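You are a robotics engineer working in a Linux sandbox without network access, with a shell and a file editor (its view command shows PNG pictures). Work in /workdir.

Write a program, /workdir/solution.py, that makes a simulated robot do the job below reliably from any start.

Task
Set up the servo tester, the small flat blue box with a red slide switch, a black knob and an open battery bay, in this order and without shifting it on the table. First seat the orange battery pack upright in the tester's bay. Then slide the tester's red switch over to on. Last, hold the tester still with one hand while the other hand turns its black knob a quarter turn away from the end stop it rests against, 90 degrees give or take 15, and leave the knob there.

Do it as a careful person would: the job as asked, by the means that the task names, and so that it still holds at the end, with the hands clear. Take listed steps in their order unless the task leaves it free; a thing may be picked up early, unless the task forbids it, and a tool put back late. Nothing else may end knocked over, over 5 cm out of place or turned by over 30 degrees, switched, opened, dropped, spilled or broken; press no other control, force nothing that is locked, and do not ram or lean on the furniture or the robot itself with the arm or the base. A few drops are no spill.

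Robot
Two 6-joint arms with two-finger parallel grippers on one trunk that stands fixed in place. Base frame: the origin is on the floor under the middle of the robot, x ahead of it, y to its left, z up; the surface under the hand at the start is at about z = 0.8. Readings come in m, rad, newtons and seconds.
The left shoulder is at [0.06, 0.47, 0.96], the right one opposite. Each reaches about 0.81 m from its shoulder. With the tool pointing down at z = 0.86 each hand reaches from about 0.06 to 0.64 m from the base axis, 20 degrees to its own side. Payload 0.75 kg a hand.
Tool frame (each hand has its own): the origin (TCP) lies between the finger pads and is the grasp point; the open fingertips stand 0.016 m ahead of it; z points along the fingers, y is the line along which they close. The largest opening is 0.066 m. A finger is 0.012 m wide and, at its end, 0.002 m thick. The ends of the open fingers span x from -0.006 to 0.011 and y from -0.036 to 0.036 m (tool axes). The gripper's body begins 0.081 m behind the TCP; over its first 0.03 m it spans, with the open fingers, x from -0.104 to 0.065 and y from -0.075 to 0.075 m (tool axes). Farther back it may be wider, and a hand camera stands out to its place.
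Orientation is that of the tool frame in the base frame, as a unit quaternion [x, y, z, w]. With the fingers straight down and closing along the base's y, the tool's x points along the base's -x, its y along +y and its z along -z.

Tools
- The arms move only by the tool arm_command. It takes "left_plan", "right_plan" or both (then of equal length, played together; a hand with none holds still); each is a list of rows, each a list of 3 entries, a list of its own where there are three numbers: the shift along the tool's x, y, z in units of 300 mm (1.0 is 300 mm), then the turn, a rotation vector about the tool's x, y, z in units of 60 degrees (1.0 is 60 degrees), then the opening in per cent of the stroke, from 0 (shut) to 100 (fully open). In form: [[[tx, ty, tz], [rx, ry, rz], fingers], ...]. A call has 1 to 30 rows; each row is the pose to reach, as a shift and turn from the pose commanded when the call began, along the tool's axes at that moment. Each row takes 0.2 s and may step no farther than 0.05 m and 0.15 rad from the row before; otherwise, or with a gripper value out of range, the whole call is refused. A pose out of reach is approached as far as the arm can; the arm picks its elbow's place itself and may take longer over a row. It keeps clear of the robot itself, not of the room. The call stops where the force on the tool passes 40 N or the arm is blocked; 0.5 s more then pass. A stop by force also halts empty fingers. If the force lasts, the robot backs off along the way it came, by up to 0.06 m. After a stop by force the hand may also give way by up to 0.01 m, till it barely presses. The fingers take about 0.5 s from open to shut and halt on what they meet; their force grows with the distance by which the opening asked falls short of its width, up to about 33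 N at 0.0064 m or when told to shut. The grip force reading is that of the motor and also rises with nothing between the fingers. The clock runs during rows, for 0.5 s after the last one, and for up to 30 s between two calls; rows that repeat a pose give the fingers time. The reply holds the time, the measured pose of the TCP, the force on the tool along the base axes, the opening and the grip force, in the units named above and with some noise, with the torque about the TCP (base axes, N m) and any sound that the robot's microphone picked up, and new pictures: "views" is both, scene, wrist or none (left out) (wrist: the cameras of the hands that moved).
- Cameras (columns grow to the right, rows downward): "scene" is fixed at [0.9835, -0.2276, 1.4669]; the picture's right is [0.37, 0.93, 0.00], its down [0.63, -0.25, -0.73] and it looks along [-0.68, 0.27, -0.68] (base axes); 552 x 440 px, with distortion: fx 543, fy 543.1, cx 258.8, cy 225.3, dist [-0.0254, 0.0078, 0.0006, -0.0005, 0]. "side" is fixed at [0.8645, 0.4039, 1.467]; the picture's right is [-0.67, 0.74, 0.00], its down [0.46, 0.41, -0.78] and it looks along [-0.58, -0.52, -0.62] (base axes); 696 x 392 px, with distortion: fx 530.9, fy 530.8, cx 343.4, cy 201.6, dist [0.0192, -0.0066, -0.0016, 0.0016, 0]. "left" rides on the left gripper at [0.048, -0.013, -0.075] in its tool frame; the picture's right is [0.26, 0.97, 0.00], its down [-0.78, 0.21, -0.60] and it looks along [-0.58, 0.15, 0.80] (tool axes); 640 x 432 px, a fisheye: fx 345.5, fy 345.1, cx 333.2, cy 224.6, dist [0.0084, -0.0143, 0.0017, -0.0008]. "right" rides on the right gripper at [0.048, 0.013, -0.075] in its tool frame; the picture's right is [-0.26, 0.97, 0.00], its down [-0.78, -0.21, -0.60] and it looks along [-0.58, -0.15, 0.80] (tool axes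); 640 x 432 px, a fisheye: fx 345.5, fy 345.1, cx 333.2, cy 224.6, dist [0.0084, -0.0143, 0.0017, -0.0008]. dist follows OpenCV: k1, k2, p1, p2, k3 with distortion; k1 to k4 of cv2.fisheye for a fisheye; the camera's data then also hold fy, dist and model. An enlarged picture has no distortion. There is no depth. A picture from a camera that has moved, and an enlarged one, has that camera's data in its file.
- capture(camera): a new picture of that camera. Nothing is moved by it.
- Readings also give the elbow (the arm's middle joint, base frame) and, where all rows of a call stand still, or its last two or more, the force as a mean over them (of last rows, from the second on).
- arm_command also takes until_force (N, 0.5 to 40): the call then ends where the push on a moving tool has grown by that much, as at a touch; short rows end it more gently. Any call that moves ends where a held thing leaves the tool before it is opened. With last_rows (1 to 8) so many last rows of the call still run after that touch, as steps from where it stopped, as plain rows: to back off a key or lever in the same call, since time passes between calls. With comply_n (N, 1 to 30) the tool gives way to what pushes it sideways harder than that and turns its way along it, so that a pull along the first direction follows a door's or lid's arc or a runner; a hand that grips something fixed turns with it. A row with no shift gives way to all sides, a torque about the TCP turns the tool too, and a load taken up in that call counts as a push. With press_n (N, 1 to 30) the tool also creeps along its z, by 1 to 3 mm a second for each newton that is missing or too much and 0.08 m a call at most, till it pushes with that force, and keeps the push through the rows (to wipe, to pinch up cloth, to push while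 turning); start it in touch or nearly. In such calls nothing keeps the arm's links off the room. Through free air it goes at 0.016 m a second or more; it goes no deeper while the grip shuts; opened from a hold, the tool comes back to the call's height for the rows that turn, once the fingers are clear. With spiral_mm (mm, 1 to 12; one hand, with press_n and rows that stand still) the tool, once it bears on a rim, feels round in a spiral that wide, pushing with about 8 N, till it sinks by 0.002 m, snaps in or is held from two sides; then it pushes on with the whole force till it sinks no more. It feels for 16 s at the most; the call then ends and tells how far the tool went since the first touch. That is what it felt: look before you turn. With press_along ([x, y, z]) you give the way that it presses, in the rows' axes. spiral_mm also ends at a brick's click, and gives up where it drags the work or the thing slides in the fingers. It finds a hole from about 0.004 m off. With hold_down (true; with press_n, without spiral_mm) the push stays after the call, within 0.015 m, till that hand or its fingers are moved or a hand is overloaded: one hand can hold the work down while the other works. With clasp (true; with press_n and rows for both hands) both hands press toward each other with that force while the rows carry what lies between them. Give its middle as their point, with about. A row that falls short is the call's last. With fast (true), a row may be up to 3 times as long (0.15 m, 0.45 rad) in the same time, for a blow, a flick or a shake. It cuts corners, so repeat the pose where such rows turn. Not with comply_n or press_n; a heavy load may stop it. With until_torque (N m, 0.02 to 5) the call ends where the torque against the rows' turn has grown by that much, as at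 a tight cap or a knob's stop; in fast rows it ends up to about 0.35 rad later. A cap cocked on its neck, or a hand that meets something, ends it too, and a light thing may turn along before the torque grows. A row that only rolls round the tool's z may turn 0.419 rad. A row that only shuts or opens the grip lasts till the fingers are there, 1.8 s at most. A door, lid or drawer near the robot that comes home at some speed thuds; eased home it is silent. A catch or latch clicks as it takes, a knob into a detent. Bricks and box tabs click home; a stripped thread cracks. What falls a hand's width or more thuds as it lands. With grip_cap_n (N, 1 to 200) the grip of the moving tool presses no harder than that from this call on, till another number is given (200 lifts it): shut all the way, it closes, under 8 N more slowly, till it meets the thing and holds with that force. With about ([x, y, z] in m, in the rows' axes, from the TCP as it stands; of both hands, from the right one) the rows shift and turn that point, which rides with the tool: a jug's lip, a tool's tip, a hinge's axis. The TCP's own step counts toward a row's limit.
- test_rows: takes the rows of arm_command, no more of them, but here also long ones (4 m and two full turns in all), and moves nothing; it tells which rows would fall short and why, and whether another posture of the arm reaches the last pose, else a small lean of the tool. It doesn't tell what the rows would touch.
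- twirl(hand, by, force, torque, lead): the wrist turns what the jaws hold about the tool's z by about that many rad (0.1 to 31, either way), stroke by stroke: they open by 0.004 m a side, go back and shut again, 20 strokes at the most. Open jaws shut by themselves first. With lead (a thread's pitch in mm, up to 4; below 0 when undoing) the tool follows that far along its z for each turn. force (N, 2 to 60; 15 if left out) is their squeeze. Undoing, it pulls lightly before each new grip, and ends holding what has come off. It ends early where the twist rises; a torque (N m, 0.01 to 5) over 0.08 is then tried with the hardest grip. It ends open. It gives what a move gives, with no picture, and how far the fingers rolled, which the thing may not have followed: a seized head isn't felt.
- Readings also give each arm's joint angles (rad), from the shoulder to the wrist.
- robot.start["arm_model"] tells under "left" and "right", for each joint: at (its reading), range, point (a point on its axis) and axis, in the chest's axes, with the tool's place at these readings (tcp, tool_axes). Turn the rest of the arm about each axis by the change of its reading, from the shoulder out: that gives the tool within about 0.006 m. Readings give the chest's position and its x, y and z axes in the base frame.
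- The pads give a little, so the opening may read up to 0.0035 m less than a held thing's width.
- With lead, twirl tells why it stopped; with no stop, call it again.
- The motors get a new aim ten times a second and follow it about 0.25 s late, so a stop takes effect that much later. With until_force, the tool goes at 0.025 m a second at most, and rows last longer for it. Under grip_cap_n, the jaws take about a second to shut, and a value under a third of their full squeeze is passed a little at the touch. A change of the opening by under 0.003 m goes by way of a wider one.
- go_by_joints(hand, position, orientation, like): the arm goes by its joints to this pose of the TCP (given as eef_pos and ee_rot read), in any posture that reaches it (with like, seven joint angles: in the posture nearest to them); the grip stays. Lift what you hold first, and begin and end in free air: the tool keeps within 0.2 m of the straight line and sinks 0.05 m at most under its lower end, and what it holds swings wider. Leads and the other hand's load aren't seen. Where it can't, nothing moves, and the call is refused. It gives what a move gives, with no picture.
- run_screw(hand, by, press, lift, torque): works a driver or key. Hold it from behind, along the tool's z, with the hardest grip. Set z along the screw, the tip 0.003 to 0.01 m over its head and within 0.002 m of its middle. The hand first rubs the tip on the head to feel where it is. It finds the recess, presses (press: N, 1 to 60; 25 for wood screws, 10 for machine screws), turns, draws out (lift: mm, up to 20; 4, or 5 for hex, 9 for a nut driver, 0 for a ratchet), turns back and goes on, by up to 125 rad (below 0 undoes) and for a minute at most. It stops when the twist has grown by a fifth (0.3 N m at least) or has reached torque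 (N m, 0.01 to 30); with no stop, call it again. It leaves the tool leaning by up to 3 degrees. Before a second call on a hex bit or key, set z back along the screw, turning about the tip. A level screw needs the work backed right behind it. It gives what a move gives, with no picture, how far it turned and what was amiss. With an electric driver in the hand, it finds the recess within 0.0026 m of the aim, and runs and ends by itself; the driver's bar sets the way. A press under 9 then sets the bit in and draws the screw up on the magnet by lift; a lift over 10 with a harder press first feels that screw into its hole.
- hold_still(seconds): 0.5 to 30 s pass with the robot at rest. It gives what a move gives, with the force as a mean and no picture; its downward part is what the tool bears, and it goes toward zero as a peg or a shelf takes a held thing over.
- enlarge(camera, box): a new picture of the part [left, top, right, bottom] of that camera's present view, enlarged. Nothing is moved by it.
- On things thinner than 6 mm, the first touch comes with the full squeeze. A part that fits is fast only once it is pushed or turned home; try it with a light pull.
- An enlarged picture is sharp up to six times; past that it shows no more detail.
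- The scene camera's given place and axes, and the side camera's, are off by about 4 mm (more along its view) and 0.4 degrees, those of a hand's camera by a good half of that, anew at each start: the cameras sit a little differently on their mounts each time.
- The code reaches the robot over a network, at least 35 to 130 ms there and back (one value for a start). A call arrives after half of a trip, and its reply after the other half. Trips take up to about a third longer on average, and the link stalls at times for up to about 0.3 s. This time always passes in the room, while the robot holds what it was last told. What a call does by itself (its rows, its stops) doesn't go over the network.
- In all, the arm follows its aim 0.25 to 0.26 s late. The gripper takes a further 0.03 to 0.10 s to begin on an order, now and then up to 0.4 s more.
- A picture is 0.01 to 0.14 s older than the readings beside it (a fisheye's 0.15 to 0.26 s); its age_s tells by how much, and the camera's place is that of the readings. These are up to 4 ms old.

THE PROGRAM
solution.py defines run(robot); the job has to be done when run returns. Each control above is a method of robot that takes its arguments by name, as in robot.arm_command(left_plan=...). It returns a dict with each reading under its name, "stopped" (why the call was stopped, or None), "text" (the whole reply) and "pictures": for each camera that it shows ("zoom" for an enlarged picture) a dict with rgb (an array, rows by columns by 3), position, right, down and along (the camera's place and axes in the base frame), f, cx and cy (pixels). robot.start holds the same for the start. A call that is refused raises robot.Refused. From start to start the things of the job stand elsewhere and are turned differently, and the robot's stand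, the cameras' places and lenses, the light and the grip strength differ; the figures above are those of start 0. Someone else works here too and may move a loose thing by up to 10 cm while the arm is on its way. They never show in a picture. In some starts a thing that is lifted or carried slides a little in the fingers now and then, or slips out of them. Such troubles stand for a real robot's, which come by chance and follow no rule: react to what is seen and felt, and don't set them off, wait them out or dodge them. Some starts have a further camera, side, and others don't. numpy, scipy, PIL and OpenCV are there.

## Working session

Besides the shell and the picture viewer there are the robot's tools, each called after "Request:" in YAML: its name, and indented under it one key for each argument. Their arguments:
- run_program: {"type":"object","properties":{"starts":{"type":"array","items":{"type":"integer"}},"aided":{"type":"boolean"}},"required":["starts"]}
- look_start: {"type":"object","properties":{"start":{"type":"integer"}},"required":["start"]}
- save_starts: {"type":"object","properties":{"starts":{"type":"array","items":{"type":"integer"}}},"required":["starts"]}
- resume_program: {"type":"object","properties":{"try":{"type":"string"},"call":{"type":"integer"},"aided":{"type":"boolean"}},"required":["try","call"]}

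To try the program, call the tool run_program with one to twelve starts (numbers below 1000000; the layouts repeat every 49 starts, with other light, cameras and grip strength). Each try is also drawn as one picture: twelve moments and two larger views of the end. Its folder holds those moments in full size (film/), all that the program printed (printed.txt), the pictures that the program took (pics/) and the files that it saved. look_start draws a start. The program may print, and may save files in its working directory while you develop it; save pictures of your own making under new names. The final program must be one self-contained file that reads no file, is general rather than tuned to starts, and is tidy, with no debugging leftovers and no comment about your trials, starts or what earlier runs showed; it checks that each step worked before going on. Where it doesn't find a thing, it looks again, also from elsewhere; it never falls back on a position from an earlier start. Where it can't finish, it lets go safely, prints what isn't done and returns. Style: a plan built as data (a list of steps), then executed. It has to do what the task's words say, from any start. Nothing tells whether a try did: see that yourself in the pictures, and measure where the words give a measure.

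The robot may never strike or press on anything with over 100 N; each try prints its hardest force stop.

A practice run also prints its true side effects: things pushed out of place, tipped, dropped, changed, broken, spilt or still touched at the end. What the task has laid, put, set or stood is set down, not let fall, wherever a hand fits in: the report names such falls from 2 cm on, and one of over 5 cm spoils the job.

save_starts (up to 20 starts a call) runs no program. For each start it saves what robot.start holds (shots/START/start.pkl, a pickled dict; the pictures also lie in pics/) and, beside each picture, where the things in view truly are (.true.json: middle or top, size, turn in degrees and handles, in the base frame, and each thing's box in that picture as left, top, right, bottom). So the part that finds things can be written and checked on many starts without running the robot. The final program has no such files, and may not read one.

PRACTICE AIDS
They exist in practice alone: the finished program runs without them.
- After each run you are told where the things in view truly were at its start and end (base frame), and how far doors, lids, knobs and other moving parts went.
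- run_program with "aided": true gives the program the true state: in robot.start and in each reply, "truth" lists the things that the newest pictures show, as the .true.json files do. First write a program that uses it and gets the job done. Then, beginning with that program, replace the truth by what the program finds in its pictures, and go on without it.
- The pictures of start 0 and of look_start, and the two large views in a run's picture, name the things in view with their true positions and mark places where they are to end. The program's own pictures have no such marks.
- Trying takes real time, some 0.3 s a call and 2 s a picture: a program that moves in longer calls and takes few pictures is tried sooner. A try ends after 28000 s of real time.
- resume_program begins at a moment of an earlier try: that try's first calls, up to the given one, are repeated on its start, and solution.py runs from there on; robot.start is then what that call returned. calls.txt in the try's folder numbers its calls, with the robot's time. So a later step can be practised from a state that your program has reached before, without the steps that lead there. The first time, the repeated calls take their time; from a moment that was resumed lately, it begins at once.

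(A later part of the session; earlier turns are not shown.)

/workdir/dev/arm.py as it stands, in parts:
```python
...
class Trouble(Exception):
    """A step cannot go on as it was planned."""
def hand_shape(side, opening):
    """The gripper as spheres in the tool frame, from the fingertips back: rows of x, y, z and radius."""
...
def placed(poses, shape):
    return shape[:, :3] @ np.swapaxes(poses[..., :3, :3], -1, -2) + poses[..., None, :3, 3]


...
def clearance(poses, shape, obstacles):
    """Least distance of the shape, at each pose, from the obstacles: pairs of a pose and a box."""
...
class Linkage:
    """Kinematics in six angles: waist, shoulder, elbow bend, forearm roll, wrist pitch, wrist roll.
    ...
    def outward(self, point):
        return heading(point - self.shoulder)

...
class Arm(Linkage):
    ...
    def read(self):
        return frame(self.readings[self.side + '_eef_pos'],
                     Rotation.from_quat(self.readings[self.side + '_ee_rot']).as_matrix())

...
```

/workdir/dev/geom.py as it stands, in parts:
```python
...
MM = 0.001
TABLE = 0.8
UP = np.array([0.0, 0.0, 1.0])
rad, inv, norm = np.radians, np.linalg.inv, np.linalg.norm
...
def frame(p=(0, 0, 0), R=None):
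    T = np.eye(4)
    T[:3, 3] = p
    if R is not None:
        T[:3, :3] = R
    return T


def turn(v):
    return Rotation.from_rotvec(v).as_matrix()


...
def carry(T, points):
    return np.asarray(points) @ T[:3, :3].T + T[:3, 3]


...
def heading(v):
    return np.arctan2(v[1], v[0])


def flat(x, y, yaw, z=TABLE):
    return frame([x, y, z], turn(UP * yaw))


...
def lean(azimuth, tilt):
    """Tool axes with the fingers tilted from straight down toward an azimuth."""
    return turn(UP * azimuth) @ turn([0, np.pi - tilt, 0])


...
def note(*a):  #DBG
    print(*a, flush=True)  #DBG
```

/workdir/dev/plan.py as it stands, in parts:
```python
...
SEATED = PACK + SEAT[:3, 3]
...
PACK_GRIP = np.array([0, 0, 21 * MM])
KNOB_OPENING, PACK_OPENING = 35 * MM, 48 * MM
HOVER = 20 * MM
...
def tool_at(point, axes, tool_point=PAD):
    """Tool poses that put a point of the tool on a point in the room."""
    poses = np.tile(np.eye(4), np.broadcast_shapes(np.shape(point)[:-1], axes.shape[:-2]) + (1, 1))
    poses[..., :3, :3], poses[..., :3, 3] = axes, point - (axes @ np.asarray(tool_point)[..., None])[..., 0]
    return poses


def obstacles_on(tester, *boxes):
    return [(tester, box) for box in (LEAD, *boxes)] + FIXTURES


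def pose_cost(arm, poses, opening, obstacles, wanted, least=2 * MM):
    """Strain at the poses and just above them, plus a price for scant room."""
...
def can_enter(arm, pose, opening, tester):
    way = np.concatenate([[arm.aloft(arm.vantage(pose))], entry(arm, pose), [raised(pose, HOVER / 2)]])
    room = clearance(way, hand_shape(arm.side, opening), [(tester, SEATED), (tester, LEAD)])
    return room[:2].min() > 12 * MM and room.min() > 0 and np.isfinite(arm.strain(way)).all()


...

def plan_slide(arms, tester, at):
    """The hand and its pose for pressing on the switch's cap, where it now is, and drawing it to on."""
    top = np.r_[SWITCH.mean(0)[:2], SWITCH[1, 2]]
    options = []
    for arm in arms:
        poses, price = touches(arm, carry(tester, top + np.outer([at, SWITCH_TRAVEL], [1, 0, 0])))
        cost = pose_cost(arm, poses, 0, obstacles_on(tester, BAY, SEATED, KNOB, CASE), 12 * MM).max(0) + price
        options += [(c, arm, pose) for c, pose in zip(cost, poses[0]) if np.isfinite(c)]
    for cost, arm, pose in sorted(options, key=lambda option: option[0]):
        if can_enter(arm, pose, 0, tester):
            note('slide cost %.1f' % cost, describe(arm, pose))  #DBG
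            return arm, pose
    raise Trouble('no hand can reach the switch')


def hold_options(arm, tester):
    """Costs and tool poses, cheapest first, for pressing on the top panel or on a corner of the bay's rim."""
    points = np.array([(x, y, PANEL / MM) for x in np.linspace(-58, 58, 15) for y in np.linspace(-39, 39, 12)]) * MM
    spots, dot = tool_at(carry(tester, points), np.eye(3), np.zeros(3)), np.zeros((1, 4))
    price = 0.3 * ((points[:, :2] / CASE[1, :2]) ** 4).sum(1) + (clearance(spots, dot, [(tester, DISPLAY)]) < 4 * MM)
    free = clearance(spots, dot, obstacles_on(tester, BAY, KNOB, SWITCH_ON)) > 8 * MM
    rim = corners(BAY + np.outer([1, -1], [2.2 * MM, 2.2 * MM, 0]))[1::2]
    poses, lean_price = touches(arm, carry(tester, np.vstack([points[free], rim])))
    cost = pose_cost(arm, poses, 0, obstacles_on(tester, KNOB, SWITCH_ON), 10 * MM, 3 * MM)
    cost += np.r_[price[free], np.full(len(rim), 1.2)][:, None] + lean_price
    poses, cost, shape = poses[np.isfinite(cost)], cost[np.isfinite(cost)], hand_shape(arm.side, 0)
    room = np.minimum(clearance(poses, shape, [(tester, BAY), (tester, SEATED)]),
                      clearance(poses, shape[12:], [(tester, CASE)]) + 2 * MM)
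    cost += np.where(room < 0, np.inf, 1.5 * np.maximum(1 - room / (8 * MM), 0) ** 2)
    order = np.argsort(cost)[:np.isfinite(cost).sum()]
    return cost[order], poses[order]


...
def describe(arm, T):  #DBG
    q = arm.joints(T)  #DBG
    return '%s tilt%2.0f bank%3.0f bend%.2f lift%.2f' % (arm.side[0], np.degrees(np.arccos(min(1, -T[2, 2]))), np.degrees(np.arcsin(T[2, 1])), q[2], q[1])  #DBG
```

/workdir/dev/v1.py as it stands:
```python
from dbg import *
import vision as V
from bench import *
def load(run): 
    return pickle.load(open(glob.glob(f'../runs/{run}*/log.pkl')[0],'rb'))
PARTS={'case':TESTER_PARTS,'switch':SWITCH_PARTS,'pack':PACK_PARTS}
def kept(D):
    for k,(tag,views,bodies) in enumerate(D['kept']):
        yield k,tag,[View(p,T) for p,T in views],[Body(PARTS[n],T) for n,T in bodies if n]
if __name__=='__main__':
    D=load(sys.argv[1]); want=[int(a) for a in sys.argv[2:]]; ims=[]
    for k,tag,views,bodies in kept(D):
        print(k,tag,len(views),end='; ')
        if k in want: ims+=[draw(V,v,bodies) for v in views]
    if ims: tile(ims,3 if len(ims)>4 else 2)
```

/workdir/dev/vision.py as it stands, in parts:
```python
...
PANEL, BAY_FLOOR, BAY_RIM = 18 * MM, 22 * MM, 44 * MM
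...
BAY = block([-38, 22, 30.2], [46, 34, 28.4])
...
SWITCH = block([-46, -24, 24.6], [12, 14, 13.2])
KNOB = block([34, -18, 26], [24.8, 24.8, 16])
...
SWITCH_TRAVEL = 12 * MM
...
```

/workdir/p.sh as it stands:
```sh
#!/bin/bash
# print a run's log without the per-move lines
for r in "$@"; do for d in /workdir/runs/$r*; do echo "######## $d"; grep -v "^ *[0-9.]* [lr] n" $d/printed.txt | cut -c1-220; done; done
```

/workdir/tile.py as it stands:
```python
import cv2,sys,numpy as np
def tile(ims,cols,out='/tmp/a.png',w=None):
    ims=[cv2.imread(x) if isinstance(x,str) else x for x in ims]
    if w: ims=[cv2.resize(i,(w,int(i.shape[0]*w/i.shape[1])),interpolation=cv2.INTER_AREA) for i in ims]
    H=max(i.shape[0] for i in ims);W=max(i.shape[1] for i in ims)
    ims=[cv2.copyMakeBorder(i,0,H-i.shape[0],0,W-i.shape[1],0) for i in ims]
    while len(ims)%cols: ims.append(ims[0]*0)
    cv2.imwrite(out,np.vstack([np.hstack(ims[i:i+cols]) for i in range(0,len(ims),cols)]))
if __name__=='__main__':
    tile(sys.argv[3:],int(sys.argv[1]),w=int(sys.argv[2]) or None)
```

```bash
cd /workdir/dev; cp -r /workdir/dev /workdir/dev_bak1; python3 - <<'E'
import re
s=open('plan.py').read()
a=s.index('def plan_slide'); b=s.index('def hold_options')
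new='''def pinches(arm, point, sense=1):
    """Tool poses round a point, by lean and by azimuth in steps of SWING, and a price for each lean."""
    leans = list(itertools.product(range(-24, 57, 4), range(-24, 25, 8)))
    azimuths = arm.outward(point) + sense * SWING * np.arange(-22, 23)
    axes = turn(np.outer(azimuths, UP)) @ np.array([[turn([rad(bank), 0, 0]) @ lean(0, rad(tilt))] for tilt, bank in leans])
    return tool_at(point, axes), np.array([[0.8 * (bank / 16) ** 2] for _, bank in leans])


def plan_slide(arms, tester, at):
    """The hand and its pose for pinching the switch's cap, where it now is, and taking it to on."""
    options = []
    for arm in arms:
        poses, price = pinches(arm, carry(tester, SWITCH_GRIP + [at, 0, 0]))
        lowest = (placed(poses, hand_shape(arm.side, 14 * MM))[..., 2]).min(-1)
        poses[..., 2, 3] += TABLE + PANEL + 6 * MM - lowest
        ends = np.array([poses, frame(tester[:3, 0] * (SWITCH_TRAVEL - at)) @ poses])
        cost = pose_cost(arm, ends, SWITCH_OPENING, obstacles_on(tester, BAY, SEATED, KNOB), 10 * MM).max(0) + 1.5 * price
        cost += 0.5 * np.sin(2 * np.arctan2(poses[..., :3, 1] @ tester[:3, 1], poses[..., :3, 1] @ tester[:3, 0])) ** 2
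        options += [(c, arm, pose) for c, pose in zip(cost[np.isfinite(cost)], poses[np.isfinite(cost)])]
    for cost, arm, pose in sorted(options, key=lambda option: option[0]):
        if can_enter(arm, pose, SWITCH_OPENING, tester):
            note('slide cost %.1f' % cost, describe(arm, pose), 'yaw %.0f' % np.degrees(heading((inv(tester) @ pose)[:3, 1])), 'room %.0f' % (1e3 * clearance(pose, hand_shape(arm.side, SWITCH_OPENING), obstacles_on(tester, BAY, SEATED, KNOB))))  #DBG
            return arm, pose
    raise Trouble('no hand can reach the switch')


'''
s=s[:a]+new+s[b:]
s=s.replace("KNOB_OPENING, PACK_OPENING = 35 * MM, 48 * MM","SWITCH_GRIP = np.r_[SWITCH.mean(0)[:2], 29 * MM]\nKNOB_OPENING, PACK_OPENING, SWITCH_OPENING = 35 * MM, 48 * MM, 27 * MM\nSWING = rad(7.5)")
open('plan.py','w').write(s)
E
cat > t_sl.py <<'E'
from dbg import *
from plan import *
import plan,time
L=json.load(open('../layouts.json')); st=pickle.load(open('../shots/0/start.pkl','rb'))
arms=[Linkage(st,s) for s in('left','right')]
out=[]; plan.note=lambda *a:out.append(' '.join(map(str,a)))
Ts=[(s,l['t']) for s,l in L.items()]
if 'r' in sys.argv:
    rng=np.random.default_rng(0); Ts=[('r',[round(rng.uniform(.38,.61),3),round(rng.uniform(-.19,.1),3),round(rng.uniform(-180,180))]) for _ in range(150)]
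for s,t in Ts:
    T=flat(*t[:2],rad(t[2])); t0=time.time(); out.clear()
    try: plan_slide(arms,T,0)
    except Trouble as e: out.append('FAIL')
    print(s,t,' | '.join(out),'%.0fs'%(time.time()-t0),flush=True)
E
python3 t_sl.py; python3 t_sl.py r | sort -k7 -n | tail -25;  python3 t_sl.py r | grep FAIL
```

```text
0 [0.59, -0.045, 14.0] slide cost 0.8 r tilt36 bank  0 bend0.95 lift1.02 yaw 152 room 15 0s
1 [0.49, 0.0, 119.0] slide cost 1.7 l tilt52 bank  0 bend0.72 lift1.21 yaw -113 room 7 0s
2 [0.506, -0.139, 95.0] slide cost 0.4 r tilt 9 bank  8 bend0.97 lift0.95 yaw -4 room 9 0s
3 [0.459, -0.079, -127.0] slide cost 0.3 l tilt32 bank  0 bend0.93 lift1.02 yaw -179 room 21 0s
4 [0.452, -0.005, 99.0] slide cost 1.5 r tilt16 bank 16 bend0.82 lift1.03 yaw -9 room 11 0s
5 [0.467, 0.013, 8.0] slide cost 0.2 r tilt20 bank  0 bend0.95 lift0.98 yaw 178 room 21 0s
6 [0.407, 0.027, -87.0] slide cost 0.0 l tilt 4 bank  0 bend1.14 lift0.86 yaw 178 room 11 0s
7 [0.472, -0.099, -102.0] slide cost 0.2 r tilt20 bank  0 bend0.91 lift1.00 yaw -174 room 19 0s
8 [0.377, -0.053, -68.0] slide cost 0.0 r tilt 4 bank  0 bend1.04 lift0.91 yaw 179 room 10 0s
9 [0.483, -0.095, -75.0] slide cost 0.1 r tilt12 bank  0 bend0.96 lift0.96 yaw -178 room 17 0s
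10 [0.554, -0.102, 7.0] slide cost 0.2 r tilt16 bank  0 bend0.96 lift0.96 yaw 172 room 18 0s
11 [0.566, -0.141, 160.0] slide cost 4.3 r tilt25 bank-24 bend0.61 lift1.16 yaw 6 room 6 0s
12 [0.404, 0.093, -167.0] slide cost 0.0 l tilt 4 bank  0 bend1.13 lift0.86 yaw 178 room 11 0s
13 [0.563, -0.159, 148.0] slide cost 3.8 r tilt18 bank-16 bend0.48 lift1.21 yaw 1 room 5 0s
14 [0.549, 0.033, -65.0] slide cost 0.6 l tilt28 bank  0 bend0.91 lift1.02 yaw 158 room 16 0s
15 [0.526, -0.077, 138.0] FAIL 0s
16 [0.435, -0.093, -77.0] slide cost 0.0 r tilt 4 bank  0 bend0.98 lift0.94 yaw -180 room 10 0s
17 [0.535, -0.175, 0.0] slide cost 0.1 r tilt 8 bank  0 bend1.19 lift0.83 yaw -178 room 13 0s
18 [0.535, 0.017, -22.0] slide cost 0.3 r tilt32 bank  0 bend0.94 lift1.01 yaw 176 room 20 0s
19 [0.477, 0.02, 121.0] slide cost 1.3 l tilt48 bank  0 bend0.87 lift1.12 yaw -114 room 7 0s
20 [0.545, -0.154, -96.0] slide cost 0.2 r tilt20 bank  0 bend0.92 lift0.99 yaw -173 room 19 0s
21 [0.545, 0.004, -63.0] slide cost 0.5 r tilt36 bank  0 bend0.81 lift1.10 yaw -173 room 20 0s
22 [0.485, 0.078, -34.0] slide cost 0.1 l tilt 0 bank  0 bend0.91 lift0.97 yaw 3 room 10 0s
23 [0.606, 0.059, -121.0] slide cost 0.3 l tilt32 bank  0 bend0.86 lift1.05 yaw 178 room 21 0s
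24 [0.543, -0.053, -133.0] slide cost 0.6 l tilt40 bank  0 bend0.83 lift1.10 yaw 179 room 21 0s
25 [0.409, -0.117, -72.0] slide cost 0.0 r tilt 8 bank  0 bend1.30 lift0.77 yaw -177 room 12 0s
26 [0.497, 0.047, 1.0] slide cost 0.4 r tilt32 bank  0 bend0.94 lift1.01 yaw 171 room 19 0s
27 [0.456, -0.127, -139.0] slide cost 0.4 r tilt 8 bank -8 bend0.89 lift0.99 yaw 2 room 11 0s
28 [0.563, -0.138, 65.0] slide cost 0.7 r tilt 9 bank  8 bend0.84 lift1.02 yaw 2 room 8 0s
29 [0.519, -0.163, 178.0] slide cost 1.3 r tilt44 bank  0 bend0.89 lift1.09 yaw -115 room 7 0s
30 [0.418, -0.082, -86.0] slide cost 0.0 r tilt 8 bank  0 bend1.00 lift0.93 yaw -176 room 12 0s
31 [0.527, 0.089, -29.0] slide cost 0.4 l tilt 8 bank  8 bend0.93 lift0.97 yaw 2 room 13 0s
32 [0.559, -0.01, 98.0] FAIL 0s
33 [0.407, -0.025, -77.0] slide cost 0.1 r tilt16 bank  0 bend0.91 lift0.99 yaw 179 room 20 0s
34 [0.439, 0.005, -3.0] slide cost 0.1 r tilt12 bank  0 bend0.99 lift0.94 yaw 177 room 18 0s
35 [0.465, -0.132, 82.0] slide cost 0.0 r tilt 0 bank  0 bend1.08 lift0.89 yaw -3 room 12 0s
36 [0.503, -0.09, -11.0] slide cost 0.0 r tilt 8 bank  0 bend1.06 lift0.90 yaw -179 room 13 0s
37 [0.569, -0.028, -9.0] slide cost 0.4 r tilt32 bank  0 bend0.96 lift1.01 yaw 172 room 19 0s
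38 [0.406, -0.145, -143.0] slide cost 0.1 r tilt 0 bank  0 bend1.01 lift0.92 yaw 1 room 11 0s
39 [0.445, -0.195, -174.0] slide cost 0.0 r tilt 0 bank  0 bend0.99 lift0.93 yaw -1 room 12 0s
r [0.609, -0.098, -114] slide cost 1.1 r tilt40 bank  0 bend0.77 lift1.13 yaw -126 room 9 0s
r [0.487, 0.049, 65] slide cost 1.2 r tilt44 bank  0 bend0.92 lift1.07 yaw 117 room 8 0s
r [0.609, 0.037, -5] slide cost 1.2 r tilt52 bank  0 bend0.85 lift1.15 yaw 162 room 17 0s
r [0.475, 0.023, 76] slide cost 1.3 r tilt44 bank  0 bend0.94 lift1.06 yaw 113 room 6 0s
r [0.527, -0.112, -165] slide cost 1.3 r tilt44 bank  0 bend0.88 lift1.10 yaw -112 room 6 0s
r [0.545, 0.094, 27] slide cost 1.3 r tilt44 bank  0 bend0.86 lift1.10 yaw 119 room 8 0s
r [0.595, 0.047, -179] slide cost 1.3 l tilt44 bank  0 bend0.77 lift1.15 yaw -125 room 10 0s
r [0.563, -0.123, -161] slide cost 1.4 r tilt48 bank  0 bend0.88 lift1.11 yaw -111 room 6 0s
r [0.492, 0.093, 99] slide cost 1.6 l tilt48 bank  0 bend0.75 lift1.18 yaw -111 room 6 0s
r [0.586, -0.021, -166] slide cost 1.6 l tilt56 bank  0 bend0.68 lift1.25 yaw -165 room 17 0s
r [0.486, -0.043, 104] slide cost 1.8 r tilt16 bank 16 bend0.75 lift1.07 yaw -11 room 11 0s
r [0.504, -0.062, 155] slide cost 1.8 l tilt48 bank  0 bend0.65 lift1.23 yaw -119 room 9 0s
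r [0.513, -0.135, 171] slide cost 1.8 r tilt48 bank  0 bend0.67 lift1.22 yaw -114 room 7 0s
r [0.541, -0.105, 96] slide cost 1.8 r tilt16 bank 16 bend0.74 lift1.08 yaw -11 room 11 0s
r [0.522, -0.079, 179] slide cost 1.9 l tilt52 bank  0 bend0.64 lift1.25 yaw -150 room 14 0s
r [0.594, -0.157, 82] slide cost 2.0 r tilt16 bank 16 bend0.71 lift1.09 yaw -11 room 11 0s
r [0.606, 0.009, 54] slide cost 2.0 r tilt56 bank  0 bend0.77 lift1.21 yaw 112 room 7 0s
r [0.494, -0.036, 103] slide cost 2.1 r tilt18 bank 16 bend0.77 lift1.06 yaw -10 room 6 0s
r [0.566, -0.048, 176] slide cost 2.5 l tilt56 bank  0 bend0.59 lift1.30 yaw -143 room 13 0s
r [0.554, -0.041, 154] slide cost 2.7 l tilt56 bank  0 bend0.56 lift1.31 yaw -122 room 10 0s
r [0.582, 0.046, 60] slide cost 2.7 r tilt56 bank  0 bend0.69 lift1.25 yaw 109 room 7 0s
r [0.54, -0.02, 84] slide cost 3.0 r tilt52 bank  0 bend0.62 lift1.26 yaw 105 room 5 0s
r [0.572, 0.03, 69] slide cost 3.2 r tilt56 bank  0 bend0.80 lift1.20 yaw 99 room 3 0s
r [0.543, 0.039, 108] slide cost 4.8 l tilt52 bank -8 bend0.43 lift1.36 yaw -97 room 3 0s
r [0.544, -0.025, 117] slide cost 6.8 l tilt59 bank-24 bend0.54 lift1.33 yaw -79 room 3 0s
r [0.598, -0.057, 93] FAIL 0s
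r [0.569, -0.07, 119] FAIL 0s
r [0.597, -0.153, 131] FAIL 0s
r [0.6, 0.078, 89] FAIL 0s
r [0.581, -0.053, 149] FAIL 0s
r [0.574, -0.067, 173] FAIL 0s
r [0.604, -0.044, 91] FAIL 0s
r [0.59, -0.052, 131] FAIL 0s
r [0.595, 0.008, 117] FAIL 0s
r [0.608, -0.113, 119] FAIL 0s
r [0.606, 0.053, 100] FAIL 0s
```

```bash
cd /workdir; ls runs; for r in runs/008* runs/009* runs/010*; do echo "## $r"; grep -A28 "== slide" $r/printed.txt | grep -v "^ *[0-9.]* [lr] n" | cut -c1-200 | head -32; done; ./p.sh 011 | tail -32
```

```text
003_start3
004_start4
005_start8
006_start3
006_start8
007_start8
008_start8
010_start0
010_start1
010_start2
011_start1
## runs/008_start8
== slide the switch to on
slide cost 0.1 r tilt10 bank  3 bend1.18 lift0.82
sight right [np.float64(0.62), np.float64(0.62)] [-0.1 -2.8  0.7 -1.  -0.6 -2.3] sd [0.6 0.9 0.6] pack [0.4 0.0 0.0 | 0.0 -0.0 -0.4]
sight right [np.float64(0.58), np.float64(0.58)] [-0.5  0.9 -0.8 -0.3 -0.1  0. ] sd [0.2 0.3 0.4] pack [0.0 0.0 0.0 | 0.0 0.0 0.0]
   press right lead [-0. 23. 13.  1.  5. -0.] e [ -1. -14.  -8.  -0.  -5.  -4.] [-2.6, -3.2, 12.6]
on cap [-45.0 -20.5 47.8 | -124.7 123.4 13.6] [-45.7 -20.1 50.9 | -124.4 123.4 13.9]
   TRUTH ry pack ([0.383, -0.009, 0.858], 111.0, 0);  switch 0.0005;  tester ([0.377, -0.053, 0.822], -67.0, 0); er knob -70.0
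   slide 4 [ 2.5 -0.1  0. ] [  2. -10. -16.  -1.   1.  -1.] [7.8, 12.7, 17.3] []
   slide 7 [ 4.9 -0.2  0.2] [  3.  -9. -17.  -2.   2.   1.] [7.6, 14.7, 17.0] []
   slide 10 [8.3 0.  0.2] [  3. -10. -16.  -3.   1.   1.] [7.5, 13.6, 16.1] []
   TEXT ['heard: click']
   slide 13 [10.6 -0.2 -0.1] [  4.  -9. -16.  -4.  -0.   3.] [6.5, 12.6, 17.5] ['heard: click']
   slide 16 [11.7  0.   0.2] [  7.  -9. -17.  -3.  -6.   4.] [9.0, 17.1, 15.8] []
   slide 19 [11.8 -0.1  0.2] [ 10.  -6. -22.   0.  -7.   7.] [8.8, 19.9, 14.3] []
   slide 22 [12.5 -0.7 -0.1] [ 14.  -5. -23.   2.  -9.   7.] [10.1, 22.8, 13.7] []
   TRUTH ry pack ([0.383, -0.009, 0.858], 111.0, 0);  switch 0.012;  tester ([0.377, -0.053, 0.822], -67.0, 0); er knob -70.0
inspect 0.80 [0.1 -0.1 -0.0 | -0.0 0.0 0.1]
switch [[2.0, 0.0], [3.0, 0.0043], [27.0, 0.0119], [27.0, 0.012]]
== turn the knob a quarter turn
turn cost 1.4 r tilt14 bank  8 bend1.26 lift0.80 -90 hold l tilt40 bank  0 bend1.50 lift0.76 [-55. -26.  24.]
## runs/009*
## runs/010_start0
== slide the switch to on
slide cost 0.3 r tilt30 bank  0 bend0.99 lift0.96
sight right ['0.44', '0.44'] [ 1.7 -5.6  4.5  2.4  3.2 -5.4] surprise 10 sd [1.2 1.3 1.6] pack [0.0 0.0 0.0 | 0.0 -0.0 0.0]
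sight right ['0.70', '0.70'] [-0.2  0.6 -0.8  0.6 -0.2 -0.2] surprise 3 sd [0.5 0.4 0.8] pack [0.0 0.0 0.0 | 0.0 -0.0 0.0]
   press right lead [ 0. 28. 17.  0. 15. -0.] e [  0. -21.  -8.   2. -15.  -5.] [16.8, 12.0, 16.4]
on cap [-47.0 -24.2 52.5 | -31.6 147.1 8.7] [-46.9 -24.4 52.0 | -31.5 147.1 8.4]
   slide 4.0 [1.2 0.1 0. ] [  3. -29.   5.  -0. -17.   0.] [-14.2, -10.8, 14.0]
   slide 6.5 [3.2 0.2 0. ] [  3. -31.  11.  -2. -22.  -1.] [-14.7, -10.5, 15.2]
   slide 9.0 [6.7 0.2 0.3] [  3. -29.   7.  -1. -22.  -1.] [-14.4, -10.5, 15.2]
   slide 11.5 [9.  0.2 0.1] [  3. -30.   9.  -1. -23.  -2.] [-15.5, -11.7, 13.3]
   TEXT ['heard: click']
   slide 14.0 [11.4 -0.1  0.3] [  2. -31.   9.  -1. -21.  -2.] [-15.2, -10.6, 14.4]
sight right ['0.35', '0.36'] [-0.2 -0.3 -0.2 -0.1  0.  -0. ] surprise 1 sd [0.6 0.6 0.7] pack [0.0 0.0 0.0 | 0.0 -0.0 0.0]
controls 12.0 []
inspect [[240, 327], [241, 324]] [0.0 -0.0 -0.0 | -0.0 -0.0 0.0]
seated? [[44, 48], [45, 48]] [-0.0 0.4 -0.3 | 0.3 -0.2 0.4]
controls 11.9 [160.  159.8]
   TRUTH ry pack ([0.548, -0.033, 0.858], -165.0, 0);  switch 0.012;  tester ([0.59, -0.045, 0.822], 14.0, 0); er knob -70.0
== turn the knob a quarter turn while holding the tester
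turn cost 6.0 r tilt48 bank  0 bend0.47 lift1.33 -30 hold l tilt60 bank  0 bend0.71 lift1.26 [50. 37. 25.]
sight left ['0.44', '0.44'] [-0.2 -0.2 -0.1 -0.1 -0.1 -0.2] surprise 1 sd [0.6 0.4 0.4] pack [0.0 0.0 0.0 | -0.0 -0.0 -0.0]
## runs/010_start1
== slide the switch to on
slide cost 1.0 l tilt48 bank  0 bend0.75 lift1.16
sight left ['0.52', '0.52'] [-0.6 -0.4 -0.2  0.   0.  -0.1] surprise 1 sd [0.5 0.6 0.4] pack [-0.0 0.0 0.0 | -0.0 -0.0 -0.0]
sight left ['0.44', '0.44'] [-0.2 -0.1 -0.  -0.  -0.   0. ] surprise 0 sd [0.3 0.4 0.3] pack [-0.0 0.0 0.0 | -0.0 -0.0 -0.0]
   press left lead [-0. 30. 18. 13.  9. -0.] e [  0. -22.  -3. -20.  -9.  11.] [10.1, -7.8, 13.7]
on cap [-37.7 -25.5 49.0 | -157.4 21.1 70.4] [-39.7 -25.7 50.8 | -157.5 21.4 70.1]
   slide 4.0 [ 2.9  1.4 -0.1] [ -2. -17. -14. -15.  -1.   2.] [15.1, -12.2, 13.1]
   slide 6.5 [ 7.4  1.  -4.3] [ -0. -14.  -8. -11.  -1.   0.] [3.2, -0.8, 12.0]
   slide 9.0 [ 13.    0.6 -12.3] [ 2. -7. -1. -6. -0.  1.] [10.5, -7.0, 9.8]
sight left ['0.58', '0.58'] [-0.2  0.1 -0.2 -0.  -0.   0. ] surprise 0 sd [0.4 0.4 0.4] pack [-0.0 0.0 0.0 | -0.0 -0.0 -0.0]
controls None [160.4]
inspect [[287, 363], [301, 330]] [-0.0 -0.0 -0.0 | 0.0 -0.0 -0.0]
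seated? [[27, 48], [45, 48]] [1.4 -1.0 0.1 | 0.4 0.3 0.0]
controls 0.0 [160.1 160.4]
   TRUTH ry pack ([0.49, -0.042, 0.858], 119.0, 0);  switch 0.0;  tester ([0.49, 0.0, 0.822], 119.0, 0); er knob -70.0
== slide the switch to on
slide cost 1.0 l tilt48 bank  0 bend0.75 lift1.16
sight left ['0.53', '0.53'] [-0.2 -0.1  0.  -0.   0.   0. ] surprise 0 sd [0.5 0.5 0.5] pack [0.0 0.0 -0.0 | 0.0 -0.0 -0.0]
sight left ['0.45', '0.45'] [ 0.6 -0.   0.3  0.  -0.  -0.1] surprise 1 sd [0.3 0.4 0.3] pack [0.0 0.0 -0.0 | 0.0 -0.0 -0.0]
   press left lead [ 0. 45. 26. 19. 13.  0.] e [  0. -36. -18. -19. -12.  -1.] [-2.7, 3.1, 19.2]
on cap [-40.0 -25.1 49.0 | -157.3 20.9 70.1] [-39.7 -25.7 50.8 | -157.5 21.3 70.1]
   slide 4.0 [2.6 1.7 0.1] [ -2. -30. -30. -16.  -4.  -9.] [12.4, -10.7, 20.4]
   slide 6.5 [ 4.5  2.4 -0.1] [ -4. -28. -33. -13.  -4. -12.] [17.6, -13.1, 20.4]
   slide 9.0 [10.7  1.7 -6.1] [ -1. -27. -22.  -8.  -2. -13.] [7.9, -5.5, 18.1]
   slide 11.5 [ 14.6   1.3 -12.4] [ -0. -19. -20.  -6.  -4. -12.] [14.3, -9.8, 15.2]
sight left ['0.59', '0.59'] [-0.6 -0.1 -0.4 -0.   0.1 -0. ] surprise 2 sd [0.4 0.4 0.4] pack [0.0 0.0 -0.0 | 0.0 -0.0 -0.0]
controls None [159.7]
inspect [[287, 363], [302, 330]] [-0.1 -0.0 -0.0 | 0.0 -0.0 -0.0]
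seated? [[26, 48], [44, 48]] [1.5 -1.0 0.0 | 0.3 0.0 0.2]
controls 0.0 [159.4 160.7]
   TRUTH ry pack ([0.49, -0.042, 0.858], 119.0, 0);  switch 0.0;  tester ([0.49, 0.0, 0.822], 119.0, 0); er knob -70.0
== slide the switch to on
## runs/010_start2
== slide the switch to on
slide cost 0.4 r tilt10 bank  6 bend0.93 lift0.96
sight right ['0.46', '0.46'] [-2.1  1.6 -1.6  0.4  0.2  0.9] surprise 9 sd [0.6 0.5 0.5] pack [0.0 -0.0 0.0 | 0.0 -0.0 -0.0]
sight right ['0.74', '0.74'] [ 0.2 -0.5 -0.3 -0.  -0.  -0. ] surprise 1 sd [0.4 0.2 0.3] pack [0.0 -0.0 0.0 | 0.0 -0.0 -0.0]
   press right lead [-0. 25. 14. -1.  5. -0.] e [ -1. -20.  -5.   2.  -6.   2.] [-8.1, -4.9, 12.1]
on cap [-46.8 -27.5 48.5 | 119.3 121.1 -0.8] [-46.5 -27.8 50.7 | 118.8 121.7 -1.1]
   slide 4.0 [ 0.  -0.1 -0. ] [ -7. -24.   1.   3.  -4.  -5.] [-15.0, -10.4, 12.0]
   slide 6.5 [ 2.2 -0.2 -0.3] [ -8. -21.  -3.   4.   1.  -7.] [-16.6, -11.9, 12.7]
   slide 9.0 [ 5.5 -0.4 -0.2] [ -8. -19.  -8.   7.   4.  -6.] [-17.8, -10.9, 12.8]
   slide 11.5 [ 8.5 -0.1 -0.2] [ -7. -18. -10.   8.   6.  -8.] [-15.2, -10.7, 12.6]
   TEXT ['heard: click']
   slide 14.0 [10.6 -0.1  0. ] [ -7. -21.  -5.   5.   2.  -3.] [-14.4, -10.4, 12.4]
   slide 16.5 [11.8 -0.4 -0.1] [ -9. -20.  -6.   4.   4.  -5.] [-17.3, -12.8, 12.6]
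sight right ['0.46', '0.46'] [-0.2 -0.2  0.1 -0.   0.1  0. ] surprise 1 sd [0.6 0.5 0.4] pack [0.0 -0.0 0.0 | 0.0 -0.0 -0.0]
controls 11.9 [158.6]
inspect [[232, 326], [152, 239]] [0.0 0.0 -0.0 | -0.0 0.0 -0.0]
seated? [[35, 48], [31, 48]] [0.6 0.7 -0.2 | -0.4 0.3 -0.9]
controls 11.9 [159.8 159.9]
   TRUTH ry pack ([0.487, -0.178, 0.858], 94.0, 0);  switch 0.012;  tester ([0.506, -0.139, 0.822], 95.0, 0); er knob -70.0
== turn the knob a quarter turn while holding the tester
turn cost 3.8 r tilt 8 bank  0 bend0.57 lift1.16 -45 hold l tilt60 bank 34 bend0.95 lift1.15 [56. 37. 25.]
sight left ['0.27', '0.44'] [-12.  -15.9   9.1   0.7  -2.7  -3. ] surprise 5 sd [1.2 1.2 1.1] pack [0.0 0.0 0.0 | -0.0 0.0 -0.0]
######## /workdir/runs/011_start1
tester in scene 0.73 [487.0 2.4 800.0 | 0.0 -0.0 119.2]
tester in side 0.87 [493.3 0.2 800.0 | 0.0 0.0 119.1]
inspect [[286, 366], [311, 342]] [0.0 0.0 0.0 | 0.0 -0.0 -0.0]
seated? [[0, 48], [0, 48]] [0.0 0.0 0.0 | 0.0 -0.0 0.0]
controls 0.0 [159.9 160. ]
pack in scene 0.60 [419.5 230.1 836.0 | 0.0 0.0 -8.7]
slide cost 0.9 l tilt48 bank  0 bend0.80 lift1.13
sight left ['0.66', '0.66'] [ 1.1  2.5  7.1 -1.4  1.3  3.6] surprise 4 sd [1.4 1.5 1.3] pack [-0.0 -0.0 -0.0 | 0.0 -0.0 0.0]
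sight left ['0.52', '0.52'] [ 0.7  0.5 -1.4 -0.3  0.2 -0.1] surprise 1 sd [0.3 0.5 0.3] pack [0.0 0.0 -0.0 | -0.0 -0.0 -0.0]
   TRUTH ry pack ([0.42, 0.229, 0.836], 168.0, 0);  switch 0.0;  tester ([0.49, 0.0, 0.822], 119.0, 0); er knob -70.0
tip [-45.8 -23.4  34.1]
   press left lead [-0. 30. 18. 13.  8. -0.] e [  1. -19.  -8. -12.  -6.   2.] [-4.0, 3.8, 12.3]
   TRUTH ry pack ([0.42, 0.229, 0.836], 168.0, 0);  switch 0.0001;  tester ([0.49, 0.0, 0.822], 119.0, 0); er knob -70.0
tip [-45.3 -22.5  31.8]
   TRUTH ry pack ([0.42, 0.229, 0.836], 168.0, 0);  switch 0.0001;  tester ([0.49, 0.0, 0.822], 119.0, 0); er knob -70.0
tip [-45.1 -22.4  31.8]
   TRUTH ry pack ([0.42, 0.229, 0.836], 168.0, 0);  switch 0.0001;  tester ([0.49, 0.0, 0.822], 119.0, 0); er knob -70.0
tip [-42.9 -21.1  31.8]
   TRUTH ry pack ([0.42, 0.229, 0.836], 168.0, 0);  switch 0.0002;  tester ([0.49, 0.0, 0.822], 119.0, 0); er knob -70.0
tip [-41.3 -20.7  31.8]
   TRUTH ry pack ([0.42, 0.229, 0.836], 168.0, 0);  switch -0.0;  tester ([0.49, 0.0, 0.822], 119.0, 0); er knob -70.0
tip [-37.9 -20.6  29. ]
calls 45 pictures 28 clock 43.9grep: runs/009*/printed.txt: No such file or directory
```

```bash
cd /workdir/dev; python3 - <<'E'
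from v1 import *
D=load('011'); ims=[]
for tag,views,bodies in D['kept']:
    if tag=='shot': ims.append([cv2.resize(p['rgb'][:,:,::-1],(420,420)) if p['rgb'].shape[0]>=p['rgb'].shape[1]*0.9 else cv2.resize(p['rgb'][100:360,200:460,::-1],(420,420)) for p,T in views])
print([len(i) for i in ims])
tile([im for k in (1,3,4) for im in ims[k]],3)
E
```

```text
[3, 3, 3, 3, 3, 3]
```

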